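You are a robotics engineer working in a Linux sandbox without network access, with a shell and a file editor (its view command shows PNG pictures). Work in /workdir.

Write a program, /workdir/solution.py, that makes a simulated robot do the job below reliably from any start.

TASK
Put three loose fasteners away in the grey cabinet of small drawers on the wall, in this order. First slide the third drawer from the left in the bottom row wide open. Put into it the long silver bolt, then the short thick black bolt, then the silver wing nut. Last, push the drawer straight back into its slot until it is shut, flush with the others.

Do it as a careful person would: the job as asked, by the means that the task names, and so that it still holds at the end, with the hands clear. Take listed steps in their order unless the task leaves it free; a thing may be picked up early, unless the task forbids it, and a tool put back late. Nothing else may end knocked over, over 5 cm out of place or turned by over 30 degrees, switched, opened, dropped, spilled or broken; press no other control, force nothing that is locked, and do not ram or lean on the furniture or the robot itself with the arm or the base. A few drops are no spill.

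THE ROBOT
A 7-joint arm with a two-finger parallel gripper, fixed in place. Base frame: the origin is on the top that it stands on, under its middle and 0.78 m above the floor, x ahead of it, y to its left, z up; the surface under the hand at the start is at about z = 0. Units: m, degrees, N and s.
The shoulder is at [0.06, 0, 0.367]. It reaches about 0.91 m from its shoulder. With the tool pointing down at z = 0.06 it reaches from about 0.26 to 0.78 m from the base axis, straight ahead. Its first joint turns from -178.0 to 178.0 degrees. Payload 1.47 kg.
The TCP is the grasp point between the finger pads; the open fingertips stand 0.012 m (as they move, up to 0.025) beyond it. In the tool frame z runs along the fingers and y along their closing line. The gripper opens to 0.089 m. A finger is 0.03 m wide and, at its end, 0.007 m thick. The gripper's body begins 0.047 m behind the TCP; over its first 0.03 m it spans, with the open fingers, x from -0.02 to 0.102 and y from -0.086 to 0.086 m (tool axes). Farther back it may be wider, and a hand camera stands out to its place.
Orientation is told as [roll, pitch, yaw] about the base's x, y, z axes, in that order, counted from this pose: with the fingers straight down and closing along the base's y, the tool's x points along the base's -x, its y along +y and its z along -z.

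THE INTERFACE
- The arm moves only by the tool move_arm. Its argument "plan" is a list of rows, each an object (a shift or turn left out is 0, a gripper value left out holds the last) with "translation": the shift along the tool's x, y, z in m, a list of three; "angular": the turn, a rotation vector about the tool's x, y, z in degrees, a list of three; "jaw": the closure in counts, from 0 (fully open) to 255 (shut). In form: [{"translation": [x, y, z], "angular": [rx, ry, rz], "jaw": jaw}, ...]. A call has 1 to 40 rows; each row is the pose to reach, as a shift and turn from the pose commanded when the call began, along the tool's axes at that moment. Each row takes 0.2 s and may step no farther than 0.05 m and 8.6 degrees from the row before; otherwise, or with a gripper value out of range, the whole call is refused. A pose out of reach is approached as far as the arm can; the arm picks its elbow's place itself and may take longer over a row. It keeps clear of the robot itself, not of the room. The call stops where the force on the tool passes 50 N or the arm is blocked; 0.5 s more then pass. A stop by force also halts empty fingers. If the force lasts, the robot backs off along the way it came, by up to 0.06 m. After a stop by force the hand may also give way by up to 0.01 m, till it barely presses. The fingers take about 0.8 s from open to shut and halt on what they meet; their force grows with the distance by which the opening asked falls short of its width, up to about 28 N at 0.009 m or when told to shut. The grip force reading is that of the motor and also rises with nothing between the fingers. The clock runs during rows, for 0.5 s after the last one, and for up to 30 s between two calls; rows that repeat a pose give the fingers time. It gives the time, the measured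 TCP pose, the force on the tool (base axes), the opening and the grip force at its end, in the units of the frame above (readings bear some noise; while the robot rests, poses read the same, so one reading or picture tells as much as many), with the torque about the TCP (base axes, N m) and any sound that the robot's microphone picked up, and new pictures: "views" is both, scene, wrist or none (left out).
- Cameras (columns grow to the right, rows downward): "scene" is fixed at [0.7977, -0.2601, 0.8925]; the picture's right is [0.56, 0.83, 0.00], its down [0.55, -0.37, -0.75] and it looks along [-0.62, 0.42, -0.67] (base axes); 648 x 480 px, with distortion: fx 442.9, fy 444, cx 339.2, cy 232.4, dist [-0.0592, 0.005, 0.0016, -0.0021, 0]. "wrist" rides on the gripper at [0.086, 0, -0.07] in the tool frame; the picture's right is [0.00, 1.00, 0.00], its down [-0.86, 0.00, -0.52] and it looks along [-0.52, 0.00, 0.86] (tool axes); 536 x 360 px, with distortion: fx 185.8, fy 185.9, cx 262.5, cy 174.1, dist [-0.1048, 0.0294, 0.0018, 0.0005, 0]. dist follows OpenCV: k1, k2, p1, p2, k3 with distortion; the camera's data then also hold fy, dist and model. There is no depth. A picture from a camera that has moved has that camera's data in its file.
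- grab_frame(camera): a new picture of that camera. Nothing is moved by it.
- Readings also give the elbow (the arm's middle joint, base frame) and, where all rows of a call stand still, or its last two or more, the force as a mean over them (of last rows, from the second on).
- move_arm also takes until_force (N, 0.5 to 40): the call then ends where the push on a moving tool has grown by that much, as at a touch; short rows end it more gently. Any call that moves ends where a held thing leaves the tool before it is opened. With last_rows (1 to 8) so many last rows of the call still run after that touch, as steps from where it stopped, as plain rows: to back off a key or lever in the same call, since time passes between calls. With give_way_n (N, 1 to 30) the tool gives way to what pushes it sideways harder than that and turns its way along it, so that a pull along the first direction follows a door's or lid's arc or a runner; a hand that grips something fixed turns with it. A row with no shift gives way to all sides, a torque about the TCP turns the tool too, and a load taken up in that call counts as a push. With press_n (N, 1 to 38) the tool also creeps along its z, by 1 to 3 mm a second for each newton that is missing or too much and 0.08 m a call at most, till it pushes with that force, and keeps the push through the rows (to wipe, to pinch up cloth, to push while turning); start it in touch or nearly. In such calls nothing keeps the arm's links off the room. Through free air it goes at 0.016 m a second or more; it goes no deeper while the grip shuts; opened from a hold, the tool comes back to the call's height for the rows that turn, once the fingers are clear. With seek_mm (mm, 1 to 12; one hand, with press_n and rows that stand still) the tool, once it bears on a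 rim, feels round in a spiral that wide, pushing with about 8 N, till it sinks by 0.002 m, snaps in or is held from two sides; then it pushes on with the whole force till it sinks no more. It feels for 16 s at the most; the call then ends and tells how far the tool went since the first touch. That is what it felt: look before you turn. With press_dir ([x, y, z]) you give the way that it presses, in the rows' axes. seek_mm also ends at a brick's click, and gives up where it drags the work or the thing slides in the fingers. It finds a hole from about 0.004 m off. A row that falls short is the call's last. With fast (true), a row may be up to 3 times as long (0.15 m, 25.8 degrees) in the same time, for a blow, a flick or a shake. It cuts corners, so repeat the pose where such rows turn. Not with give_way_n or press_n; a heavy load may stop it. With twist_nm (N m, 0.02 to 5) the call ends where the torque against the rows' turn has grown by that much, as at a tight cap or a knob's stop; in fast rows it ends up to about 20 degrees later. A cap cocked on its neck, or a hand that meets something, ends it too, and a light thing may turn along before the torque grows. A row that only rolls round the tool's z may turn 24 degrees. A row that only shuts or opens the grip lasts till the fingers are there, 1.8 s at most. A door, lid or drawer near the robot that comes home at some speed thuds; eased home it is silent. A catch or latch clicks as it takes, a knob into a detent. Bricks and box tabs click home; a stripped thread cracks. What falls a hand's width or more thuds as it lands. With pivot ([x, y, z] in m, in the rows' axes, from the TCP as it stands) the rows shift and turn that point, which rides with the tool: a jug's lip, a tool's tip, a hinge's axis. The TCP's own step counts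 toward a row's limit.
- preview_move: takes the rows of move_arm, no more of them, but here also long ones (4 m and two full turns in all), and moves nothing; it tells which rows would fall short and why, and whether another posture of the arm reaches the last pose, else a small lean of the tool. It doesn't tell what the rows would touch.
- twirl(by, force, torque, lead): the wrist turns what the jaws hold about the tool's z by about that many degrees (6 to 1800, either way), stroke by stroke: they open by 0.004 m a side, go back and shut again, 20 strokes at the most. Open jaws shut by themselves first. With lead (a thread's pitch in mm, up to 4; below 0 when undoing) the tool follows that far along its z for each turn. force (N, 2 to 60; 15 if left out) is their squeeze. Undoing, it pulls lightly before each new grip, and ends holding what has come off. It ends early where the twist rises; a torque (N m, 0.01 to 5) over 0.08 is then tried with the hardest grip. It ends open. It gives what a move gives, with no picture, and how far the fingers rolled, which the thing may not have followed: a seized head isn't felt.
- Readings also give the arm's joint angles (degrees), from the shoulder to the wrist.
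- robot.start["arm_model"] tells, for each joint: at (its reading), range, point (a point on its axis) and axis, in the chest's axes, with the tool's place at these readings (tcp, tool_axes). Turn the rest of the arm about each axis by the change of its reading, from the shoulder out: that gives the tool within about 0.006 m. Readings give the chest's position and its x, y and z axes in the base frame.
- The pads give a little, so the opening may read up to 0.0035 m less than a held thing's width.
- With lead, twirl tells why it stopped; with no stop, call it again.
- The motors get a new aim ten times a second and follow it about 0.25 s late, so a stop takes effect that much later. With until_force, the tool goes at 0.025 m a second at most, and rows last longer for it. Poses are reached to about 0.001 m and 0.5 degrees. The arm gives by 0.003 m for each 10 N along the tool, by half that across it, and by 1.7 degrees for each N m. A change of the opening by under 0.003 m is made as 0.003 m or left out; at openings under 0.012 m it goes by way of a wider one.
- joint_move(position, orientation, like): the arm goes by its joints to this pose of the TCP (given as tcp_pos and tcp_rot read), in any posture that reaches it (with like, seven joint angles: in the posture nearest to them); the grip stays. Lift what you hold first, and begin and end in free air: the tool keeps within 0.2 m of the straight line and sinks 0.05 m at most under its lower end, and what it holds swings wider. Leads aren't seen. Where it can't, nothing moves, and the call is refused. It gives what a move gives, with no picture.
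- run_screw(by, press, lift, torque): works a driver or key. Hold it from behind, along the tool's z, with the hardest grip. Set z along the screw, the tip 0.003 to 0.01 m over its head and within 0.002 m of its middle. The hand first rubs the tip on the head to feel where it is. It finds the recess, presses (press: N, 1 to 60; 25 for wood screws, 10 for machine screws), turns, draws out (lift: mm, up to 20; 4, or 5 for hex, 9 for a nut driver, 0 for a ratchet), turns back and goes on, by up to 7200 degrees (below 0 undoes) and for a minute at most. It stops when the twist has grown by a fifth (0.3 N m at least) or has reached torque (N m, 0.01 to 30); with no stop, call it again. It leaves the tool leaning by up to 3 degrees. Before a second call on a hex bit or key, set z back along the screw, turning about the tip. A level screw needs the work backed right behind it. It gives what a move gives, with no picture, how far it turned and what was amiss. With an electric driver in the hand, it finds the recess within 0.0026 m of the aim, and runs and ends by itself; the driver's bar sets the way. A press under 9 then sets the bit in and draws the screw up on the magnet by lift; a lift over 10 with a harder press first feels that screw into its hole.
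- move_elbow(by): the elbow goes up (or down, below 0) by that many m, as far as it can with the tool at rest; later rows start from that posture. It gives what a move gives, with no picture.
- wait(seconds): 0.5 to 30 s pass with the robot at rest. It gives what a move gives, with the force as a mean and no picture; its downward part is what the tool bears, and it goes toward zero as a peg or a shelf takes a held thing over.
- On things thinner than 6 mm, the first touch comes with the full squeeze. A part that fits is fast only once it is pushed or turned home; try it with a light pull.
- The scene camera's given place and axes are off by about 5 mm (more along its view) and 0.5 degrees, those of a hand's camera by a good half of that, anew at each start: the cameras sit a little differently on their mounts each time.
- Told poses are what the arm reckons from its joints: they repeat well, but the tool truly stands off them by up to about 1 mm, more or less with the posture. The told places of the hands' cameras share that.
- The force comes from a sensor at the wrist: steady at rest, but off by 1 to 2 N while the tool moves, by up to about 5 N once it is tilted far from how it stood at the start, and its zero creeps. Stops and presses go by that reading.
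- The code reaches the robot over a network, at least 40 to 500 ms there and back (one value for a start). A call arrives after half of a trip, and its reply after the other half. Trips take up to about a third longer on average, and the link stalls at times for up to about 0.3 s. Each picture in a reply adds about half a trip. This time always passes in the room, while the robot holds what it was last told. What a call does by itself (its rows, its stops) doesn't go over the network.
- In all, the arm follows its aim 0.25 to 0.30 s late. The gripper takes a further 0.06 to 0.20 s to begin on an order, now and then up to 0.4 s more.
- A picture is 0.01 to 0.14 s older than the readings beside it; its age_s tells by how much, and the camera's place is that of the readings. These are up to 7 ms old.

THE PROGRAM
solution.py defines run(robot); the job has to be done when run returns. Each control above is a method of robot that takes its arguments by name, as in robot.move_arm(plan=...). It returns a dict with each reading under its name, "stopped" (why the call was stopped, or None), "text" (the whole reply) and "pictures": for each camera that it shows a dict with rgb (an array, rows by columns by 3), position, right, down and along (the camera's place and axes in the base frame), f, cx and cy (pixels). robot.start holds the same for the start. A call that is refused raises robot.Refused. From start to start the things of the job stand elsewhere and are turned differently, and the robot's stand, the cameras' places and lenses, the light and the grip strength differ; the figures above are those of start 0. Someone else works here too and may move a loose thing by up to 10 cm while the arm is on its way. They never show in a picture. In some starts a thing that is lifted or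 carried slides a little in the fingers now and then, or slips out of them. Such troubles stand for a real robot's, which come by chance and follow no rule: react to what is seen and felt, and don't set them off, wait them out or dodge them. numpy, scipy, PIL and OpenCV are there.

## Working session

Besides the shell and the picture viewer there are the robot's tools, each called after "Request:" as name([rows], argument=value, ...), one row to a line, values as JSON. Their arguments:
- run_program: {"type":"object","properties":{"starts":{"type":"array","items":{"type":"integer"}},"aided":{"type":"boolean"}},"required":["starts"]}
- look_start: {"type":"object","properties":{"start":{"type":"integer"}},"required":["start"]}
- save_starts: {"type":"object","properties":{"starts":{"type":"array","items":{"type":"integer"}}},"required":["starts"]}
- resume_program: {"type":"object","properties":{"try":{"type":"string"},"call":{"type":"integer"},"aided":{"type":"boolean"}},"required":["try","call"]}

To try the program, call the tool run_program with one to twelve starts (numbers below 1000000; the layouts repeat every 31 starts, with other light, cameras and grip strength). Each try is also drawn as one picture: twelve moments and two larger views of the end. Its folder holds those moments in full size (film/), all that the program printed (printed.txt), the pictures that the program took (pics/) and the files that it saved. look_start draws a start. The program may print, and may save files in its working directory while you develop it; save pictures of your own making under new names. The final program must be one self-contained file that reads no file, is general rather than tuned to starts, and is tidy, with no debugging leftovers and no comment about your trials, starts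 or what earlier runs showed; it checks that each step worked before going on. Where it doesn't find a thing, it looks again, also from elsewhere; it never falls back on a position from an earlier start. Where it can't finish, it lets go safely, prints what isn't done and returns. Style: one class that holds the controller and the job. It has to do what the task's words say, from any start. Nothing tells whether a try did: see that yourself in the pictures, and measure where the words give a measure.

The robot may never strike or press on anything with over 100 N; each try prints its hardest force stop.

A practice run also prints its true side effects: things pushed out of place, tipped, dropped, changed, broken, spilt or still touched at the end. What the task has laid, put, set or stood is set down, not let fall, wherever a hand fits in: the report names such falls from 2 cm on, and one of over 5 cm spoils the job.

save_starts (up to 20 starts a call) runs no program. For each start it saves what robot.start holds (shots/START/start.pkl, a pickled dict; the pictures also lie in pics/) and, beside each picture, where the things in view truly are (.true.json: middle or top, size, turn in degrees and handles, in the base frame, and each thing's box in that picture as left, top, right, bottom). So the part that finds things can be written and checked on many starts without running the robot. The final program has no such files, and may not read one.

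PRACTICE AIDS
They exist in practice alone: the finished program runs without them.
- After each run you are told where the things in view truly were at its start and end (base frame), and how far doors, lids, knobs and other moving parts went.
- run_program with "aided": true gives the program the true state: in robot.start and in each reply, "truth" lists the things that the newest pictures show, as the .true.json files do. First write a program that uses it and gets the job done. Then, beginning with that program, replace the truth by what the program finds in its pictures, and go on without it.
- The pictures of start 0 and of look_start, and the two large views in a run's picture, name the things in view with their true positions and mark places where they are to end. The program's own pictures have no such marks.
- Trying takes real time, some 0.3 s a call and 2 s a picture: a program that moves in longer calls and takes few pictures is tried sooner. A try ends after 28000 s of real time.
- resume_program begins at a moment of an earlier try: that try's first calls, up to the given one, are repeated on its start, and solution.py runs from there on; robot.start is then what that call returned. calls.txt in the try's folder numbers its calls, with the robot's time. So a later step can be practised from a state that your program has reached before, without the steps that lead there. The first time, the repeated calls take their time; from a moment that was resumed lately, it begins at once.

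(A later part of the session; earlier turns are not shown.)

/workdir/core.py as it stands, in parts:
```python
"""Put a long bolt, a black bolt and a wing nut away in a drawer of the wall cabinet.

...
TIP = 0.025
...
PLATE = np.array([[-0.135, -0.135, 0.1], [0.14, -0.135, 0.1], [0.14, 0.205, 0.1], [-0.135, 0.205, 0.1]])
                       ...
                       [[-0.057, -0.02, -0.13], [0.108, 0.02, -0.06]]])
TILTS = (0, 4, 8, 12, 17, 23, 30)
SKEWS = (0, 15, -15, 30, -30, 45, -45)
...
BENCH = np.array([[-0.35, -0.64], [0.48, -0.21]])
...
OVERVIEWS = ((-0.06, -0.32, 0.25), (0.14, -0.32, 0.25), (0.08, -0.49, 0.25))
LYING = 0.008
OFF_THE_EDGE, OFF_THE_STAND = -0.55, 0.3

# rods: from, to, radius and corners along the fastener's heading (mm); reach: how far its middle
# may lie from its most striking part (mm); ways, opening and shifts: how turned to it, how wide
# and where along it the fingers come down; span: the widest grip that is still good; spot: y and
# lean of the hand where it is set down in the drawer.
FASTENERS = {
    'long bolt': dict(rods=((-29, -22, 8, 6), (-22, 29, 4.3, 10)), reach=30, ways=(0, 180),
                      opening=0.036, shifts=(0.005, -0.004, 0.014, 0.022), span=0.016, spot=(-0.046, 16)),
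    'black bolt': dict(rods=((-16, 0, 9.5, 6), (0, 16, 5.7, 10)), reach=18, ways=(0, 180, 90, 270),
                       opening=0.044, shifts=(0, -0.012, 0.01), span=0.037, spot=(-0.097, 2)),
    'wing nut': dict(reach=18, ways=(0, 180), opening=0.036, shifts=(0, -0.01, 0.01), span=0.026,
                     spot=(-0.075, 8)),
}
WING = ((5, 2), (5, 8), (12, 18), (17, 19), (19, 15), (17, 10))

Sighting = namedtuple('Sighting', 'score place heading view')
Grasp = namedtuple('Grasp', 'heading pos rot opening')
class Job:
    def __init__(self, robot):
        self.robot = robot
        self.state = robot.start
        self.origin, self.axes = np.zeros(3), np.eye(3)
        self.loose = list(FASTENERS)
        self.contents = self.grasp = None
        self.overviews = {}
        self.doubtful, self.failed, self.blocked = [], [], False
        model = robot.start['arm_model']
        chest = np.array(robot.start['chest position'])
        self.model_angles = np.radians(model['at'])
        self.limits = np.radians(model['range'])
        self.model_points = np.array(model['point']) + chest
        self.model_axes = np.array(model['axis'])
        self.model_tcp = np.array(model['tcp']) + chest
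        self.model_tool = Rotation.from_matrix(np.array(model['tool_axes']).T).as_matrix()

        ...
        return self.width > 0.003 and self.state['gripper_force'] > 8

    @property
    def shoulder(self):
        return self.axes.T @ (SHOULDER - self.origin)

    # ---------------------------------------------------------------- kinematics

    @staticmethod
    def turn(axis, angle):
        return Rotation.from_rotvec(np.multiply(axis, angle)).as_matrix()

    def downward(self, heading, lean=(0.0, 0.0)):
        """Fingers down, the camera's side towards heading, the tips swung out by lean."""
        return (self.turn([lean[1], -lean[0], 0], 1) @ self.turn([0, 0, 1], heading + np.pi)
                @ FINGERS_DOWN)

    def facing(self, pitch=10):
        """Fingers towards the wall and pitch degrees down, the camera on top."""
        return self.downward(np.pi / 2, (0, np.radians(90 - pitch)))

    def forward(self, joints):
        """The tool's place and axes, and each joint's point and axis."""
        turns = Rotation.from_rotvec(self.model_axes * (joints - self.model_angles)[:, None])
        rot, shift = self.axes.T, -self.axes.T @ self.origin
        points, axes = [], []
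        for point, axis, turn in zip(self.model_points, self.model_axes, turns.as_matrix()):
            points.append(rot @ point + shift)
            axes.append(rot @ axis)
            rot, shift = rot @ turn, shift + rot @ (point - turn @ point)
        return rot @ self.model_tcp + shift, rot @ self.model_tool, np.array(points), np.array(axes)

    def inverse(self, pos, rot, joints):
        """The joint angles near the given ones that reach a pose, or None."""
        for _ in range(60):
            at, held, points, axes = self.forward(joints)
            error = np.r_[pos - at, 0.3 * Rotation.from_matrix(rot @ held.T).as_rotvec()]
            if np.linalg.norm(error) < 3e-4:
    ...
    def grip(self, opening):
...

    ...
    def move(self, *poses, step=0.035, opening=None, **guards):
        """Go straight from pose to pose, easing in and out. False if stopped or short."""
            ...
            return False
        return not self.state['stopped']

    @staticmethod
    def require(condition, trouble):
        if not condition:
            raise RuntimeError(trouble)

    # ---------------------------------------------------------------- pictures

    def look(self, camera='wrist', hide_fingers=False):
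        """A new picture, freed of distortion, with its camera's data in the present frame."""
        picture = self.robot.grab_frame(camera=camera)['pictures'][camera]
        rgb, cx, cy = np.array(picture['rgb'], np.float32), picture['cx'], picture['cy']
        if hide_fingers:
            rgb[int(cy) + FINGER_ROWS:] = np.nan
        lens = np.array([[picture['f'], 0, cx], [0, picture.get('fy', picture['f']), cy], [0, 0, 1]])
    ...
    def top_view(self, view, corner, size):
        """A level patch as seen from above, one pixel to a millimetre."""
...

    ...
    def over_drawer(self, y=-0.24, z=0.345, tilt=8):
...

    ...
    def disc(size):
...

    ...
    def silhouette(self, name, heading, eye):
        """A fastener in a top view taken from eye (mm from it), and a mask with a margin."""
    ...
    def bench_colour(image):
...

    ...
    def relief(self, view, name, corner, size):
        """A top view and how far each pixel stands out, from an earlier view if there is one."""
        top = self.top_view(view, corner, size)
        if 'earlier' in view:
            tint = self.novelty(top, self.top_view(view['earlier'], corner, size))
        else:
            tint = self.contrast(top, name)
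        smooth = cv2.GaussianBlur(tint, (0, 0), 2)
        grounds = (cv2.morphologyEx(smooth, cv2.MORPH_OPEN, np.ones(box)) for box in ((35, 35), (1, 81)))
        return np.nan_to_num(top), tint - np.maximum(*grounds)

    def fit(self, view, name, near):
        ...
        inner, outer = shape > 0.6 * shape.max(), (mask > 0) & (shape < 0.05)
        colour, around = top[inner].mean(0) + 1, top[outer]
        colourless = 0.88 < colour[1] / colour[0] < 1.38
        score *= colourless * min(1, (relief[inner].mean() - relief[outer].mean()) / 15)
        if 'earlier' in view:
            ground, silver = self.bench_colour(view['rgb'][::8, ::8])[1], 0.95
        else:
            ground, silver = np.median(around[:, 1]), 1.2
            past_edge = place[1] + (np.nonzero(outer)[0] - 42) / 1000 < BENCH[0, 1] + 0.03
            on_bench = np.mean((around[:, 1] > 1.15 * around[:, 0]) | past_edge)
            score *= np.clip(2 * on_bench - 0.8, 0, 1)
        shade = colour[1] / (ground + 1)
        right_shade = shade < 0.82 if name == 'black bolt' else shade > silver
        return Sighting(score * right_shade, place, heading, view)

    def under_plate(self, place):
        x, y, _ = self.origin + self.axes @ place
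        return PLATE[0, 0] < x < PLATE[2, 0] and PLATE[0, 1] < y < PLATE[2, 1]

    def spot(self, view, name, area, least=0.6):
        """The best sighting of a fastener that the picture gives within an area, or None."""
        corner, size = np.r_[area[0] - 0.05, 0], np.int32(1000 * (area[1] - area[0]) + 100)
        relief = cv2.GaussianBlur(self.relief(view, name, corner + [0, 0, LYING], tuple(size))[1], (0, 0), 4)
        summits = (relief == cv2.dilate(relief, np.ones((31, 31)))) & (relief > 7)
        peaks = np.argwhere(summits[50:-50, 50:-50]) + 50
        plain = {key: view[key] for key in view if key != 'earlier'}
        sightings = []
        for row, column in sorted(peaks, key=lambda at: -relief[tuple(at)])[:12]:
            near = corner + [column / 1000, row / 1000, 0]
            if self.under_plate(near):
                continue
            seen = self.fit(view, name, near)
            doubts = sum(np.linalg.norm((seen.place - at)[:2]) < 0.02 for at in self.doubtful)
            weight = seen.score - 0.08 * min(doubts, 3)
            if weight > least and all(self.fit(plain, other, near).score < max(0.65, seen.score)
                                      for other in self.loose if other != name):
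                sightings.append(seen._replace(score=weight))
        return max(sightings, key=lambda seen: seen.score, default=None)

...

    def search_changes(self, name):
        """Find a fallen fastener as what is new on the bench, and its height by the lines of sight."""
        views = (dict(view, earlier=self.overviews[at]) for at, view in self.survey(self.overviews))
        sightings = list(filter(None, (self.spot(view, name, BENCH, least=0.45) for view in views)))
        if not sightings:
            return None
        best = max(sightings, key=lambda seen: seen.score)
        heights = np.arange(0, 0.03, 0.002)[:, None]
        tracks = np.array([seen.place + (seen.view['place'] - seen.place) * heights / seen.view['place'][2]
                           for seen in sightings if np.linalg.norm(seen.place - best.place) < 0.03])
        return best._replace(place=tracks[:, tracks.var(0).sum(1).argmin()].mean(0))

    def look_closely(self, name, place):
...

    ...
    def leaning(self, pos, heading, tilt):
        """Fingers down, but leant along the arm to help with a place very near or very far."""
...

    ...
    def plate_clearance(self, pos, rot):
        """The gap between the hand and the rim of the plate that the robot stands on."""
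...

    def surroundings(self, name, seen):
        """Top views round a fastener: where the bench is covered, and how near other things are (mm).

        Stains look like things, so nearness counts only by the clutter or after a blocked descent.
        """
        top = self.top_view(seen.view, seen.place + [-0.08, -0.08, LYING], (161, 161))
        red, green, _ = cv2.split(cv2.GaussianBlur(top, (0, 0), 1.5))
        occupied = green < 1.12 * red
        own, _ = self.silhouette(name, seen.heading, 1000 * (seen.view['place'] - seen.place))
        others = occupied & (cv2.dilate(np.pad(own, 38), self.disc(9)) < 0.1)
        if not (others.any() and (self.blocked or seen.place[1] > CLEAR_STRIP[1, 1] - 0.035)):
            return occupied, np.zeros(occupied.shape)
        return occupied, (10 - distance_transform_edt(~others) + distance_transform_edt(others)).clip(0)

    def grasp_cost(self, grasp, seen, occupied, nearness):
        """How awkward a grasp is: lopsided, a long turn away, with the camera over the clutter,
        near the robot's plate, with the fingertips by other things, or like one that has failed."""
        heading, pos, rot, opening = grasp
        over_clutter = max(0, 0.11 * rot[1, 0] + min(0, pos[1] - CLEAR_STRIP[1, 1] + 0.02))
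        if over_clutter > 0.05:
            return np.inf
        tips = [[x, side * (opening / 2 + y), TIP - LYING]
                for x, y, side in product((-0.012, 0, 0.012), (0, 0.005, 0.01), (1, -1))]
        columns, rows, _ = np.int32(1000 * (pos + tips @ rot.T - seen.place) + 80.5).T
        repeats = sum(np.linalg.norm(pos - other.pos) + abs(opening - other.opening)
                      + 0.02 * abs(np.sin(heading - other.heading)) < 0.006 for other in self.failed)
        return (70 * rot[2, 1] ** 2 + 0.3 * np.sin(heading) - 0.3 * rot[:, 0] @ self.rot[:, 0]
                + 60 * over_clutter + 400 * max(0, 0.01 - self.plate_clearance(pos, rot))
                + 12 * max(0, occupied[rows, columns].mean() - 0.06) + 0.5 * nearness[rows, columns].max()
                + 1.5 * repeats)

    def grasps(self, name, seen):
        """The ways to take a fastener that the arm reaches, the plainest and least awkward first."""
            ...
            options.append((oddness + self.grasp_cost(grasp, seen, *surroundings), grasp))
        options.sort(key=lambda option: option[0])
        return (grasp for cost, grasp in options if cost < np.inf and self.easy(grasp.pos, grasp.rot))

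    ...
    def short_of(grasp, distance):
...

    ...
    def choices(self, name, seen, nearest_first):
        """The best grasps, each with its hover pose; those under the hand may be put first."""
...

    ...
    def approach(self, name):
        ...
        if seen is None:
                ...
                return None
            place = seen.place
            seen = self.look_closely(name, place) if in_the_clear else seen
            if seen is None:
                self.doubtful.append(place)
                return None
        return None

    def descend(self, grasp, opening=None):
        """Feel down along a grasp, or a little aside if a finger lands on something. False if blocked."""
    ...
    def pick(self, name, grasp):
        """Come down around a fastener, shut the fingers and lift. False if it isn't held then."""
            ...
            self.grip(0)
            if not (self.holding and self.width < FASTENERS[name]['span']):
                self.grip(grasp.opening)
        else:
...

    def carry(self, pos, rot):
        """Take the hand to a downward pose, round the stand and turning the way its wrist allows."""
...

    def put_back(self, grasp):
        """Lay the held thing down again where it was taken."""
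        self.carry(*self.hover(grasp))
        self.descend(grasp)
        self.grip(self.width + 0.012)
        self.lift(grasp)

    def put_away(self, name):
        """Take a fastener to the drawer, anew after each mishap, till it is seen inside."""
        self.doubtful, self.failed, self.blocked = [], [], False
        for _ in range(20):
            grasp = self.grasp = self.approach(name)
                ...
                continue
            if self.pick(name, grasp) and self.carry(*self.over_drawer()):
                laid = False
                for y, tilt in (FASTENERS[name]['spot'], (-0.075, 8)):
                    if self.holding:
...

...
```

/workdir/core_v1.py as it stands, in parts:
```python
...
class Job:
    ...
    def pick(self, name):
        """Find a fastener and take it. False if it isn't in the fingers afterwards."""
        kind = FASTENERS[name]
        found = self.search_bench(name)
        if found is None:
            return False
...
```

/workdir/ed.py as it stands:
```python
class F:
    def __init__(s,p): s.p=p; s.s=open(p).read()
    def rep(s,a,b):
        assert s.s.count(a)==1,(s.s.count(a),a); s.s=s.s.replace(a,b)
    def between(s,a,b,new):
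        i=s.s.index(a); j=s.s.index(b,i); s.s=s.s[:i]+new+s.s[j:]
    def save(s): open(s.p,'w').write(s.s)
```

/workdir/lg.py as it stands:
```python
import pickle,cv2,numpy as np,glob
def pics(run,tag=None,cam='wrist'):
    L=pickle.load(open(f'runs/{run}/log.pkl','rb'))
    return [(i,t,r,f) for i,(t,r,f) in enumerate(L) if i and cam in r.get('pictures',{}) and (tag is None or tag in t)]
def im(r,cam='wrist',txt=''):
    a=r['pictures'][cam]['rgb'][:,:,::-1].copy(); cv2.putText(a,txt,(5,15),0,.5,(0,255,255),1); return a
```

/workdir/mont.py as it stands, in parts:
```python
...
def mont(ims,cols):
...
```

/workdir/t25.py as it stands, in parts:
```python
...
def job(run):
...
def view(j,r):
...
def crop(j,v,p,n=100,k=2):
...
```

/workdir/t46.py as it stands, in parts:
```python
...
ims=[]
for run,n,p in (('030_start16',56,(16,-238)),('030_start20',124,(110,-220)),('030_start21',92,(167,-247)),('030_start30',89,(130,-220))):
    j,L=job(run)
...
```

```bash
cd /workdir; cp core.py core_v7b.py; cat > edit12.py <<'E'
from ed import F
import shutil; shutil.copy('core_v7b.py','core.py')
f=F('core.py')
f.rep("TILTS = (0, 4, 8, 12, 17, 23, 30)","TILTS = (0, 4, 8, 12, 17, 23, 29, 35)")
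f.rep("""OFF_THE_EDGE, OFF_THE_STAND = -0.55, 0.3
""","""OFF_THE_EDGE, OFF_THE_CLUTTER, OFF_THE_STAND = -0.55, -0.43, 0.3
TALL_THINGS, LOW_TOP = -0.18, 0.016
""")
f.rep("""LYING = 0.008
OFF""","""
# The height of a lying fastener's middle; the open part of the bench (y from and to, and distance
# from the shoulder); the y at which tall things begin, and the usual height of the low ones.
LYING = 0.008
OFF""")
f.between("# rods: from","WING = ",'''# rods: from, to, radius and corners along the fastener's heading (mm); reach: how far its middle
# may lie from its most striking part (mm); opening and shifts: how wide and where along it the
# fingers come down; span: the widest grip that goes into the drawer; spot: y and lean of the hand
# where it is set down in the drawer.
FASTENERS = {
    'long bolt': dict(length=0.058, rods=((-29, -22, 8, 6), (-22, 29, 4.3, 10)), reach=30, opening=0.036,
                      shifts=(0.005, -0.004, 0.014, 0.022), span=0.016, spot=(-0.046, 16)),
    'black bolt': dict(length=0.032, rods=((-16, 0, 9.5, 6), (0, 16, 5.7, 10)), reach=18, opening=0.044,
                       shifts=(0, -0.012, 0.01), span=0.037, spot=(-0.097, 2)),
    'wing nut': dict(length=0.038, reach=18, opening=0.036,
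                     shifts=(0, -0.01, 0.01), span=0.026, spot=(-0.075, 8)),
}
''')
f.rep("'score place heading view')","'score place heading on_bench view')")
f.between("        if 'earlier' in view:\n            ground","    def spot(self",'''        past_edge = place[1] + (np.nonzero(outer)[0] - 42) / 1000 < BENCH[0, 1] + 0.03
        on_bench = np.mean((around[:, 1] > 1.15 * around[:, 0]) | past_edge)
        if 'earlier' in view:
            ground, silver = self.bench_colour(view['rgb'][::8, ::8])[1], 0.95
        else:
            ground, silver = np.median(around[:, 1]), 1.2
            score *= np.clip(2 * on_bench - 0.8, 0, 1)
        shade = colour[1] / (ground + 1)
        right_shade = shade < 0.82 if name == 'black bolt' else shade > silver
        return Sighting(score * right_shade, place, heading, on_bench > 0.25, view)

    def under_plate(self, place):
        inside = (self.origin + self.axes @ place)[:2]
        return np.all(PLATE[0, :2] + 0.03 < inside) and np.all(inside < PLATE[2, :2] - 0.03)

    def doubts(self, place):
        return sum(np.linalg.norm((place - at)[:2]) < 0.02 for at in self.doubtful)

''')
f.rep('''            doubts = sum(np.linalg.norm((seen.place - at)[:2]) < 0.02 for at in self.doubtful)
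            weight = seen.score - 0.08 * min(doubts, 3)
''','''            weight = seen.score - 0.08 * min(self.doubts(seen.place), 3)
''')
f.between("        heights = np.arange(0, 0.03, 0.002)[:, None]","        return best._replace",'''        alike = [seen for seen in sightings
                 if np.linalg.norm(seen.place - best.place) < 0.03 and seen.score > best.score - 0.2]
        heights = [0] if best.on_bench else [LOW_TOP] if len(alike) < 2 else np.arange(0, 0.03, 0.002)
        tracks = np.array([seen.place + np.outer(heights, seen.view['place'] - seen.place) / seen.view['place'][2]
                           for seen in alike])
''')
f.between("        top = self.top_view(seen.view, seen.place + [-0.08","        others = occupied",'''        top = self.top_view(seen.view, seen.place + [-0.08, -0.08, LYING], (161, 161))
        red, green, _ = cv2.split(cv2.GaussianBlur(top, (0, 0), 1.5) + 1)
        occupied = green < 1.12 * red
        own, margin = (np.pad(image, 38) for image in
                       self.silhouette(name, seen.heading, 1000 * (seen.view['place'] - seen.place)))
        if not seen.on_bench:
            ground = np.nanmedian(green[(margin > 0) & (own < 0.05)])
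            occupied &= (abs(np.log(green / ground)) > 0.5) | (own > 0.3)
''')
f.rep("cv2.dilate(np.pad(own, 38), self.disc(9))","cv2.dilate(own, self.disc(9))")
f.rep("Top views round a fastener: where the bench is covered, and how near other things are (mm).","Top views round a fastener: where its ground is covered, and how near other things are (mm).")
f.rep('''        if over_clutter > 0.05:
            return np.inf
''','''        knuckle = pos[1] + (opening / 2 + 0.04) * abs(rot[1, 1])
        clearance = self.plate_clearance(pos, rot)
        if over_clutter > 0.05 or knuckle > TALL_THINGS or clearance < 0.002:
            return np.inf
''')
f.rep("400 * max(0, 0.01 - self.plate_clearance(pos, rot))","400 * max(0, 0.01 - clearance)")
f.between("    def grasps(self","        options.sort(",'''    @staticmethod
    def holds(kind):
        """Across a fastener or by its ends: the hand's turn to it, its offset and opening, and how odd that is."""
        for askew, shift, wider in product(np.radians(SKEWS), kind['shifts'], (0, 0.01, -0.012, -0.018)):
            oddness = 4 * abs(askew) + 80 * abs(wider) + 80 * abs(shift - kind['shifts'][0])
            yield askew, (shift, 0, LYING), kind['opening'] + wider + 0.02 * abs(askew), oddness
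        for shift in (0, 0.005, -0.005, 0.01, -0.01):
            yield np.pi / 2, (0, shift, LYING), kind['length'] + 0.013, 4 + 80 * abs(shift)

    def grasps(self, name, seen):
        """The ways to take a fastener that the arm reaches, the plainest and least awkward first."""
        surroundings, options = self.surroundings(name, seen), []
        lie = self.turn([0, 0, 1], seen.heading)
        for (askew, offset, opening, oddness), flip, tilt in product(self.holds(FASTENERS[name]),
                                                                     (0, np.pi), TILTS):
            heading = seen.heading + flip + askew
            rot = self.leaning(seen.place, heading, tilt)
            droop = (opening / 2 + 0.007) * abs(rot[2, 1]) + 0.011 * abs(rot[2, 0])
            pos = seen.place + lie @ offset - (TIP + droop - LYING) * rot[:, 2]
            grasp = Grasp(heading, pos, rot, opening)
            options.append((oddness + tilt / 10 + self.grasp_cost(grasp, seen, *surroundings), grasp))
''')
f.rep('''            place = seen.place
            seen = self.look_closely(name, place) if in_the_clear else seen
            if seen is None:
                self.doubtful.append(place)
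                return None
''','''            closer = self.look_closely(name, seen.place) if in_the_clear else seen
            if not (closer or self.doubts(seen.place)):
                self.doubtful.append(seen.place)
                return None
            seen = closer or seen
''')
f.rep('''            if not (self.holding and self.width < FASTENERS[name]['span']):
''','''            kind = FASTENERS[name]
            if not (self.holding and (self.width < kind['span'] or abs(self.width - kind['length']) < 0.004)):
''')
f.between("    def put_back(self","    def put_away(self",'''    def put_back(self, grasp):
        """Lay the held thing down on the open part of the bench, as near as may be to where it was taken."""
        left = self.shoulder[0] + OFF_THE_STAND
        pos = np.clip(grasp.pos, [left, OFF_THE_EDGE, TIP], [left + 0.3, OFF_THE_CLUTTER, TIP])
        spot = Grasp(-np.pi / 2, pos, self.downward(-np.pi / 2), self.width + 0.008)
        self.carry(*self.short_of(spot, 0.125))
        self.descend(spot)
        self.grip(spot.opening)
        self.move(self.short_of(spot, 0.125), step=0.025)

''')
f.rep('''            if self.pick(name, grasp) and self.carry(*self.over_drawer()):
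                laid = False
                for y, tilt in (FASTENERS[name]['spot'], (-0.075, 8)):''','''            if self.pick(name, grasp) and self.width < kind['span'] and self.carry(*self.over_drawer()):
                laid = False
                for y, tilt in (kind['spot'], (-0.075, 8)):''')
f.rep('''        self.doubtful, self.failed, self.blocked = [], [], False
        for _ in range(20):''','''        kind = FASTENERS[name]
        self.doubtful, self.failed, self.blocked = [], [], False
        for _ in range(20):''')
f.save()
E
python3 edit12.py; cat > t50.py <<'E'
from t25 import *
def draw(a,p,g,col,n,k):
    for side in (1,-1):
        P=np.array([[x,side*(g.opening/2+y),core.TIP-core.LYING] for x,y in ((-.015,0),(.015,0),(.015,.007),(-.015,.007))])@g.rot.T+g.pos
        cv2.polylines(a,[np.int32(np.c_[(P[:,0]*1e3-p[0]+n+.5)*k,(n+.5-(P[:,1]*1e3-p[1]))*k])],True,col,1)
ims=[]
for run,n,name in (('033_start18',57,'long bolt'),('033_start21',62,'long bolt'),('033_start9',59,'long bolt'),('033_start22',112,'black bolt'),('033_start27',75,'long bolt'),('033_start26',62,'long bolt'),('033_start26',242,'wing nut'),('030_start21',98,'black bolt'),('033_start16',148,'wing nut'),('033_start21',501,'wing nut')):
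    j,L=job(run); N=list(core.FASTENERS); j.loose=N[N.index(name):]
    j.state=[r for t,r,f in L[:n+1] if 'tcp_pos' in r][-1]
    if run=='033_start18': s=j.spot(view(j,L[n][1]),name,core.CLEAR_STRIP)
    else:
        OV=[view(j,r) for t,r,f in L[1:] if r.get('pictures') and t==''][:3]
        V=[view(j,r) for t,r,f in L[1:n+1] if r.get('pictures') and 'search_changes' in t][-3:]
        j.overviews=dict(enumerate(OV)); j.survey=lambda p:enumerate(V); s=j.search_changes(name)
    p=s.place[:2]*1e3; a=crop(j,s.view,p,n=60,k=2); print(run,name,s.place*1e3,s.on_bench,end=' | ')
    for col in ((0,0,255),(0,255,255),(255,0,0)):
        g=next(iter(j.choices(name,s,False)),[None])[0]
        if g is None: print('none',end=''); break
        print('h%.0f o%.0f t%.0f lop%.2f c%.0f'%(np.degrees(g.heading)%360,g.opening*1e3,np.degrees(np.arccos(min(1,-g.rot[2,2]))),g.rot[2,1],1e3*j.plate_clearance(g.pos,g.rot)),end='; ')
        if col[0]==0: draw(a,p,g,col,60,2)
        j.failed.append(g); j.blocked=True
    print(); ims.append(a)
cv2.imwrite('v/a.png',mont(ims,5))
E
python3 t50.py
```

```text
033_start18 long bolt [-168. -529.    0.] True | h297 o71 t29 lop0.19 c10; h297 o71 t29 lop0.19 c10; h342 o52 t35 lop-0.21 c7; 
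033_start21 long bolt [ -38. -311.   16.] False | h234 o46 t0 lop0.00 c171; h189 o52 t0 lop0.00 c182; h249 o41 t0 lop0.00 c174; 
033_start9 long bolt [ -33. -284.   16.] False | h234 o18 t0 lop0.00 c264; h234 o24 t4 lop-0.03 c259; h234 o18 t0 lop0.00 c264; 
033_start22 black bolt [-134. -227.   16.] False | h252 o44 t0 lop0.00 c192; h252 o54 t0 lop0.00 c192; h252 o44 t0 lop0.00 c195; 
033_start27 long bolt [  10. -299.    0.] True | h354 o71 t0 lop0.00 c334; h354 o71 t4 lop-0.03 c322; h354 o71 t0 lop0.00 c334; 
033_start26 long bolt [   5. -222.    0.] True | h264 o18 t0 lop0.00 c246; h264 o18 t0 lop0.00 c253; h264 o18 t0 lop0.00 c240; 
033_start26 wing nut [ 110. -321.    0.] False | h267 o51 t0 lop0.00 c311; h252 o46 t0 lop0.00 c289; h282 o36 t0 lop0.00 c312; 
030_start21 black bolt [ 172. -248.    0.] True | h21 o70 t0 lop0.00 c416; h21 o60 t0 lop0.00 c416; h21 o70 t0 lop0.00 c416; 
033_start16 wing nut [  27. -263.    0.] True | h9 o41 t0 lop0.00 c337; h264 o51 t0 lop0.00 c312; h9 o41 t0 lop0.00 c337; 
033_start21 wing nut [ 135. -322.    0.] False | h270 o36 t0 lop0.00 c349; h270 o46 t0 lop0.00 c349; h270 o24 t0 lop0.00 c349; 
```

View /workdir/v/a.png

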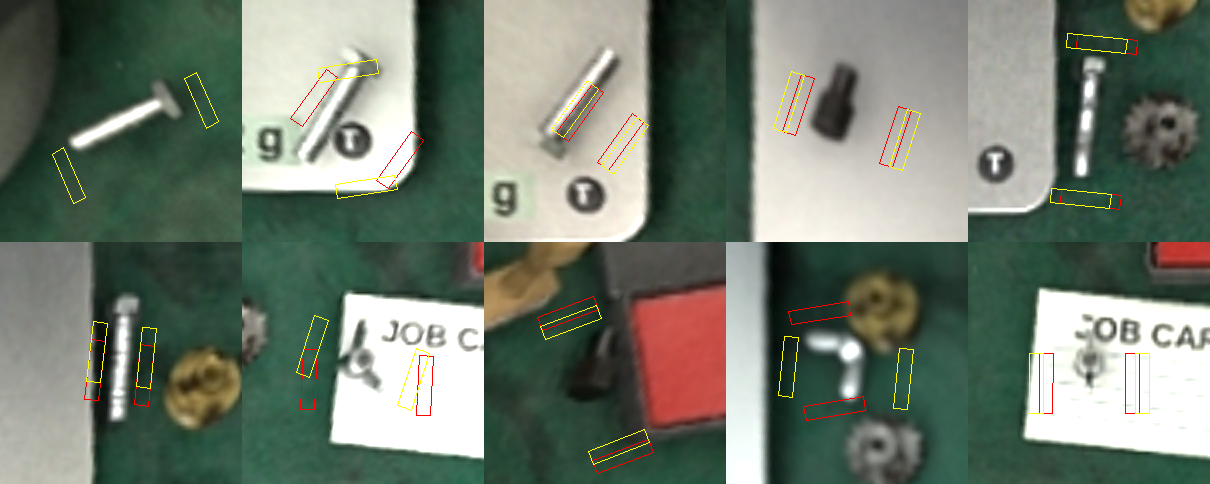

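```bash
cd /workdir && ls && wc core.py && sed -n 1,330p core.py
```

```text
cam.py
cases.pkl
chk.py
chk2.py
core.py
core_v1.py
core_v2.py
core_v3.py
core_v4.py
core_v5.py
core_v6.py
core_v7a.py
core_v7b.py
det.py
det2.py
dev.py
ds.py
e1.py
e2.py
e3.py
e4.py
e5.py
ed.py
edit1.py
edit10.py
edit11.py
edit12.py
edit2.py
edit3.py
edit4.py
edit5.py
edit6.py
edit7.py
edit8.py
edit9.py
explib.py
kin.py
lg.py
mk.sh
mkres.py
mm.py
mont.py
pics
rep.py
rep2.py
runs
shots
solution.py
start0
summ.py
summ2.py
t1.py
t10.py
t11.py
t12.py
t13.py
t14.py
t15.py
t16.py
t17.py
t18.py
t19.py
t2.py
t20.py
t21.py
t22.py
t23.py
t24.py
t25.py
t26.py
t27.py
t28.py
t29.py
t3.py
t30.py
t31.py
t32.py
t33.py
t34.py
t35.py
t36.py
t37.py
t38.py
t39.py
t4.py
t40.py
t41.py
t42.py
t43.py
t44.py
t45.py
t46.py
t47.py
t48.py
t49.py
t5.py
t50.py
t6.py
t7.py
t8.py
t9.py
v
  822  4991 43649 core.py
"""Put a long bolt, a black bolt and a wing nut away in a drawer of the wall cabinet.

Poses are kept in the cabinet frame once the cabinet is found: the origin lies on the bench
under the front of the shut drawer, x runs to the right, y into the wall and z up (m, rad).
"""
from collections import namedtuple
from contextlib import suppress
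from functools import partial
from itertools import islice, product

import cv2
import numpy as np
from scipy.ndimage import distance_transform_edt, uniform_filter1d
from scipy.spatial.transform import Rotation, Slerp

# The hand and the robot's stand (base frame).
FINGERS_DOWN = np.diag([-1.0, 1.0, -1.0])
FULL_OPENING = 0.0888
TIP = 0.025
FINGER_ROWS = 26
SHOULDER = np.array([0.06, 0.0, 0.0])
PLATE = np.array([[-0.135, -0.135, 0.1], [0.14, -0.135, 0.1], [0.14, 0.205, 0.1], [-0.135, 0.205, 0.1]])
HAND_BOXES = np.array([[[-0.016, -0.056, -0.075], [0.016, 0.056, -0.02]],
                       [[-0.032, -0.04, -0.2], [0.032, 0.04, -0.047]],
                       [[-0.057, -0.02, -0.13], [0.108, 0.02, -0.06]]])
TILTS = (0, 4, 8, 12, 17, 23, 29, 35)
SKEWS = (0, 15, -15, 30, -30, 45, -45)

# The cabinet: four by four drawers, each with a flat tab.
COLUMN, ROW, LOWEST_SHELF = 0.097, 0.073, 0.219
TARGET_COLUMN = 2
TAB_HEIGHT, TAB_WIDTH, TAB_TOUCH = 0.264, 0.056, -0.047
TRAVEL, DRAWER_FLOOR = 0.125, 0.232

# The bench and its clear front strip (x, y from and to), and places from which they are seen.
BENCH = np.array([[-0.35, -0.64], [0.48, -0.21]])
CLEAR_STRIP = np.array([[-0.35, -0.64], [0.48, -0.35]])
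SURVEYS = ((0.08, -0.49, 0.25), (0.26, -0.47, 0.2), (-0.08, -0.47, 0.2))
OVERVIEWS = ((-0.06, -0.32, 0.25), (0.14, -0.32, 0.25), (0.08, -0.49, 0.25))

# The height of a lying fastener's middle; the open part of the bench (y from and to, and distance
# from the shoulder); the y at which tall things begin, and the usual height of the low ones.
LYING = 0.008
OFF_THE_EDGE, OFF_THE_CLUTTER, OFF_THE_STAND = -0.55, -0.43, 0.3
TALL_THINGS, LOW_TOP = -0.18, 0.016

# rods: from, to, radius and corners along the fastener's heading (mm); reach: how far its middle
# may lie from its most striking part (mm); opening and shifts: how wide and where along it the
# fingers come down; span: the widest grip that goes into the drawer; spot: y and lean of the hand
# where it is set down in the drawer.
FASTENERS = {
    'long bolt': dict(length=0.058, rods=((-29, -22, 8, 6), (-22, 29, 4.3, 10)), reach=30, opening=0.036,
                      shifts=(0.005, -0.004, 0.014, 0.022), span=0.016, spot=(-0.046, 16)),
    'black bolt': dict(length=0.032, rods=((-16, 0, 9.5, 6), (0, 16, 5.7, 10)), reach=18, opening=0.044,
                       shifts=(0, -0.012, 0.01), span=0.037, spot=(-0.097, 2)),
    'wing nut': dict(length=0.038, reach=18, opening=0.036,
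                     shifts=(0, -0.01, 0.01), span=0.026, spot=(-0.075, 8)),
}
WING = ((5, 2), (5, 8), (12, 18), (17, 19), (19, 15), (17, 10))

Sighting = namedtuple('Sighting', 'score place heading on_bench view')
Grasp = namedtuple('Grasp', 'heading pos rot opening')


class Job:
    def __init__(self, robot):
        self.robot = robot
        self.state = robot.start
        self.origin, self.axes = np.zeros(3), np.eye(3)
        self.loose = list(FASTENERS)
        self.contents = self.grasp = None
        self.overviews = {}
        self.doubtful, self.failed, self.blocked = [], [], False
        model = robot.start['arm_model']
        chest = np.array(robot.start['chest position'])
        self.model_angles = np.radians(model['at'])
        self.limits = np.radians(model['range'])
        self.model_points = np.array(model['point']) + chest
        self.model_axes = np.array(model['axis'])
        self.model_tcp = np.array(model['tcp']) + chest
        self.model_tool = Rotation.from_matrix(np.array(model['tool_axes']).T).as_matrix()

    # ---------------------------------------------------------------- readings

    @property
    def pos(self):
        return self.axes.T @ (self.state['tcp_pos'] - self.origin)

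    @property
    def rot(self):
        turn = Rotation.from_euler('xyz', self.state['tcp_rot'], degrees=True)
        return self.axes.T @ turn.as_matrix() @ FINGERS_DOWN

    @property
    def joints(self):
        return np.radians(self.state['joint angles'])

    @property
    def width(self):
        return self.state['width']

    @property
    def holding(self):
        return self.width > 0.003 and self.state['gripper_force'] > 8

    @property
    def shoulder(self):
        return self.axes.T @ (SHOULDER - self.origin)

    # ---------------------------------------------------------------- kinematics

    @staticmethod
    def turn(axis, angle):
        return Rotation.from_rotvec(np.multiply(axis, angle)).as_matrix()

    def downward(self, heading, lean=(0.0, 0.0)):
        """Fingers down, the camera's side towards heading, the tips swung out by lean."""
        return (self.turn([lean[1], -lean[0], 0], 1) @ self.turn([0, 0, 1], heading + np.pi)
                @ FINGERS_DOWN)

    def facing(self, pitch=10):
        """Fingers towards the wall and pitch degrees down, the camera on top."""
        return self.downward(np.pi / 2, (0, np.radians(90 - pitch)))

    def forward(self, joints):
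        """The tool's place and axes, and each joint's point and axis."""
        turns = Rotation.from_rotvec(self.model_axes * (joints - self.model_angles)[:, None])
        rot, shift = self.axes.T, -self.axes.T @ self.origin
        points, axes = [], []
        for point, axis, turn in zip(self.model_points, self.model_axes, turns.as_matrix()):
            points.append(rot @ point + shift)
            axes.append(rot @ axis)
            rot, shift = rot @ turn, shift + rot @ (point - turn @ point)
        return rot @ self.model_tcp + shift, rot @ self.model_tool, np.array(points), np.array(axes)

    def inverse(self, pos, rot, joints):
        """The joint angles near the given ones that reach a pose, or None."""
        for _ in range(60):
            at, held, points, axes = self.forward(joints)
            error = np.r_[pos - at, 0.3 * Rotation.from_matrix(rot @ held.T).as_rotvec()]
            if np.linalg.norm(error) < 3e-4:
                return joints
            jacobian = np.vstack([np.cross(axes, at - points).T, 0.3 * axes.T])
            step = jacobian.T @ np.linalg.solve(jacobian @ jacobian.T + 4e-4 * np.eye(6), error)
            joints = np.clip(joints + step * min(1, 0.4 / np.abs(step).max()),
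                             self.limits[:, 0] + 0.04, self.limits[:, 1] - 0.04)
        return None

    def posture(self, pos, rot):
        """Joint angles for a pose, with the elbow up and the arm turned towards it."""
        out = self.axes @ (pos - self.shoulder)
        azimuth = np.arctan2(out[1], out[0])
        if rot[2, 2] > -0.6:
            return self.inverse(pos, rot, np.array([azimuth, 0, 0, 2, 1.5, 1.2, -2.3]))
        camera_side = self.axes @ rot[:, 0]
        roll = self.wrap(azimuth - np.arctan2(camera_side[1], camera_side[0]))
        return self.inverse(pos, rot, np.array([azimuth, 0.3, 0, 2, 0, 0.8, roll]))

    @staticmethod
    def wrap(angle):
        return (angle + np.pi) % (2 * np.pi) - np.pi

    # ---------------------------------------------------------------- moves

    def jaw(self, opening):
        return int(np.clip(round(255 * (1 - opening / FULL_OPENING)), 0, 255))

    def grip(self, opening):
        self.state = self.robot.move_arm(plan=[{'jaw': self.jaw(opening)}])

    def rows(self, places, turns):
        angles = (Rotation.from_matrix(self.rot.T) * turns).as_rotvec(degrees=True)
        return [{'translation': shift.tolist(), 'angular': angle.tolist()}
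                for shift, angle in zip((places - self.pos) @ self.rot, angles)]

    def move(self, *poses, step=0.035, opening=None, **guards):
        """Go straight from pose to pose, easing in and out. False if stopped or short."""
        places = np.array([self.pos] + [pos for pos, _ in poses])
        turns = Rotation.from_matrix([self.rot] + [rot for _, rot in poses])
        lengths = np.maximum(np.linalg.norm(np.diff(places, axis=0), axis=1) / step,
                             (turns[:-1].inv() * turns[1:]).magnitude() / 0.125)
        marks = np.r_[0, np.cumsum(lengths + 1e-3)]
        paces = np.cumsum(np.r_[0.5, np.ones(int(marks[-1])), 0.5, 0.15, 0])
        times = np.minimum(paces / paces[-1] * marks[-1], marks[-1])
        places = np.column_stack([np.interp(times, marks, along) for along in places.T])
        turns = Slerp(marks, turns)(times)
        for part in np.array_split(np.arange(len(times)), (len(times) + 39) // 40):
            plan = self.rows(places[part], turns[part])
            if opening is not None:
                plan[0]['jaw'] = self.jaw(opening)
            self.state = self.robot.move_arm(plan=plan, **guards)
            if self.state['stopped'] or np.linalg.norm(self.pos - places[part[-1]]) > 0.01:
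                return False
        return True

    def touch(self, *poses, step=0.002, force=3):
        """Go slowly through the poses till something is felt. False if nothing was."""
        self.move(*poses, step=step, until_force=force)
        return bool(self.state['stopped'])

    def shift(self, x=0.0, y=0.0, z=0.0, **options):
        return self.move((self.pos + [x, y, z], self.rot), **options)

    def swing(self, pos, rot, joints=None):
        """Go to a pose in free air by the joints. False if the arm can't."""
        pos = np.asarray(pos, float)
        joints = self.posture(pos, rot) if joints is None else joints
        if joints is None:
            return False
        angles = Rotation.from_matrix(self.axes @ rot @ FINGERS_DOWN).as_euler('xyz', degrees=True)
        try:
            self.state = self.robot.joint_move(position=(self.origin + self.axes @ pos).tolist(),
                                               orientation=angles.tolist(),
                                               like=np.degrees(joints).tolist())
        except self.robot.Refused:
            return False
        return not self.state['stopped']

    @staticmethod
    def require(condition, trouble):
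        if not condition:
            raise RuntimeError(trouble)

    # ---------------------------------------------------------------- pictures

    def look(self, camera='wrist', hide_fingers=False):
        """A new picture, freed of distortion, with its camera's data in the present frame."""
        picture = self.robot.grab_frame(camera=camera)['pictures'][camera]
        rgb, cx, cy = np.array(picture['rgb'], np.float32), picture['cx'], picture['cy']
        if hide_fingers:
            rgb[int(cy) + FINGER_ROWS:] = np.nan
        lens = np.array([[picture['f'], 0, cx], [0, picture.get('fy', picture['f']), cy], [0, 0, 1]])
        padded = lens + [[0, 0, 60], [0, 0, 60], [0, 0, 0]]
        distortion = np.array(picture.get('dist', np.zeros(5)), float)
        maps = cv2.initUndistortRectifyMap(lens, distortion, None, padded,
                                           (rgb.shape[1] + 120, rgb.shape[0] + 120), cv2.CV_32FC1)
        axes = np.array([picture['right'], picture['down'], picture['along']]) @ self.axes
        return dict(rgb=cv2.remap(rgb, *maps, cv2.INTER_CUBIC, borderValue=[np.nan] * 3).clip(0, 255),
                    matrix=padded @ axes, place=self.axes.T @ (picture['position'] - self.origin))

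    @staticmethod
    def level_view(view, image, corner, column_step, row_step, size):
        """What the picture shows on a level plane; nan where it shows nothing."""
        plane = view['matrix'] @ np.c_[column_step, row_step, corner - view['place']]
        return cv2.warpPerspective(image, plane, size, flags=cv2.INTER_LINEAR | cv2.WARP_INVERSE_MAP,
                                   borderValue=[np.nan] * 3)

    def top_view(self, view, corner, size):
        """A level patch as seen from above, one pixel to a millimetre."""
        return self.level_view(view, view['rgb'], corner, [0.001, 0, 0], [0, 0.001, 0], size)

    def match_grid(self, view, yaws, centre, across, depth, cell=24, thicken=1):
        """Search for the dark grid of the cabinet's front, upright and near its known height.

        For each yaw the picture is cut into level slices around centre. Gives the best
        score, its yaw and the place of the target drawer's front.
        """
        grey = cv2.erode(view['rgb'].mean(2), np.ones((thicken, thicken)))
        grey = np.log(cv2.GaussianBlur(grey, (0, 0), 0.75 + 0.25 * thicken) + 8)
        dx, dy, side = COLUMN / cell, 1.5 * COLUMN / cell, cell // 8
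        depths = np.arange(*depth, dy)
        size = (int((across[1] - across[0]) / dx) + 4 * cell, len(depths))
        count = size[0] - 4 * cell
        heights = LOWEST_SHELF + ROW / 6 * np.arange(-1, 26)

        def groove(before, middle, after):
            return np.nan_to_num(np.clip((np.minimum(before, after) - middle) / 0.08, -1, 1))

        best = (-1.0, 0.0, centre)
        for yaw, rise in product(yaws, (-0.004, 0, 0.004)):
            right, inward, _ = self.turn([0, 0, 1], yaw).T
            corner = centre + right * (across[0] - (TARGET_COLUMN + 0.5) * COLUMN) + inward * depth[0]
            slices = np.array([self.level_view(view, grey, corner + [0, 0, z], right * dx, inward * dy, size)
                               for z in heights + rise])
            level = (groove(slices[0:25:6], slices[1:26:6], slices[2:27:6]).mean(0)
                     - groove(slices[3:22:6], slices[4:23:6], slices[5:24:6]).clip(0).mean(0))
            level = uniform_filter1d(level, 4 * cell)[:, 2 * cell:2 * cell + count]
            fronts = slices[[k for k in range(24) if k % 6 >= 3]]
            fronts = np.pad(fronts, ((0, 0), (0, 0), (side, side)), constant_values=np.nan)
            grooves = groove(fronts[..., :-2 * side], fronts[..., side:-side], fronts[..., 2 * side:])
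            lines, marks = grooves.mean(0), grooves.clip(0).mean(0)
            upright = sum(weight * lines[:, k * cell:k * cell + count]
                          for k, weight in enumerate((0.5, 1, 1, 1, 0.5))) / 4
            upright -= np.mean([marks[:, k * cell // 6:k * cell // 6 + count]
                                for k in range(24) if k % 6 in (2, 3, 4)], axis=0)
            score = (level + upright + np.minimum(level, upright)) / 3
            score[depths < (view['place'] - centre) @ inward + 0.08] = -1
            row, column = np.unravel_index(score.argmax(), score.shape)
            if score[row, column] > best[0]:
                place = centre + right * (across[0] + dx * column) + inward * depths[row]
                best = (score[row, column], yaw, place)
        return best

    def set_frame(self, yaw, place):
        self.origin = self.origin + self.axes @ place
        self.axes = self.axes @ self.turn([0, 0, 1], yaw)

    # ---------------------------------------------------------------- the cabinet

    def turn_aloft(self, azimuth):
        """Turn about the stand with the arm folded high, clear of the cabinet and the wall."""
        joints = np.radians([np.clip(np.degrees(azimuth), -90, 100), -28, 0, 113, 0, 63, -165])
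        return self.swing(*self.forward(joints)[:2], joints)

    def find_cabinet(self):
        """Look round till the cabinet is made out, then turn towards it and see it again."""
        def search(*cameras):
            return max((self.match_grid(self.look(camera), np.radians(np.arange(-180, 180, 3)),
                                        SHOULDER, (-0.6, 0.7), (0.3, 0.8)) for camera in cameras),
                       key=lambda found: found[0])

        self.shift(z=max(0, 0.6 - self.pos[2]))
        score, _, guess = search('scene')
        for elsewhere in np.radians([45, -10, 95, 20, -60, -35, 70, 0]):
            if score > 0.1 and self.turn_aloft(np.arctan2(guess[1], guess[0] - SHOULDER[0])):
                score, yaw, place = search('wrist', 'scene')
                if score > 0.15 and np.linalg.norm(place - guess) < 0.25:
                    self.set_frame(yaw, place)
                    return
            self.turn_aloft(elsewhere)
            score, _, guess = search('wrist', 'scene')
        raise RuntimeError('the cabinet was not found')

    def face_drawer(self):
        """Turn aside so as to come down clear of the cabinet, and fix its frame from close by."""
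        joints = self.posture(np.array([0, -0.18, 0.36]), self.facing(15))
        self.require(joints is not None and self.turn_aloft(joints[0] - 0.17), 'the cabinet is out of reach')
        for height in (0.36, 0.39, 0.34, 0.42):
            self.require(self.swing((0, -0.18, height), self.facing(15)), 'the cabinet is out of reach')
            score, yaw, place = self.match_grid(self.look(), np.radians(np.arange(-8, 9)), np.zeros(3),
```

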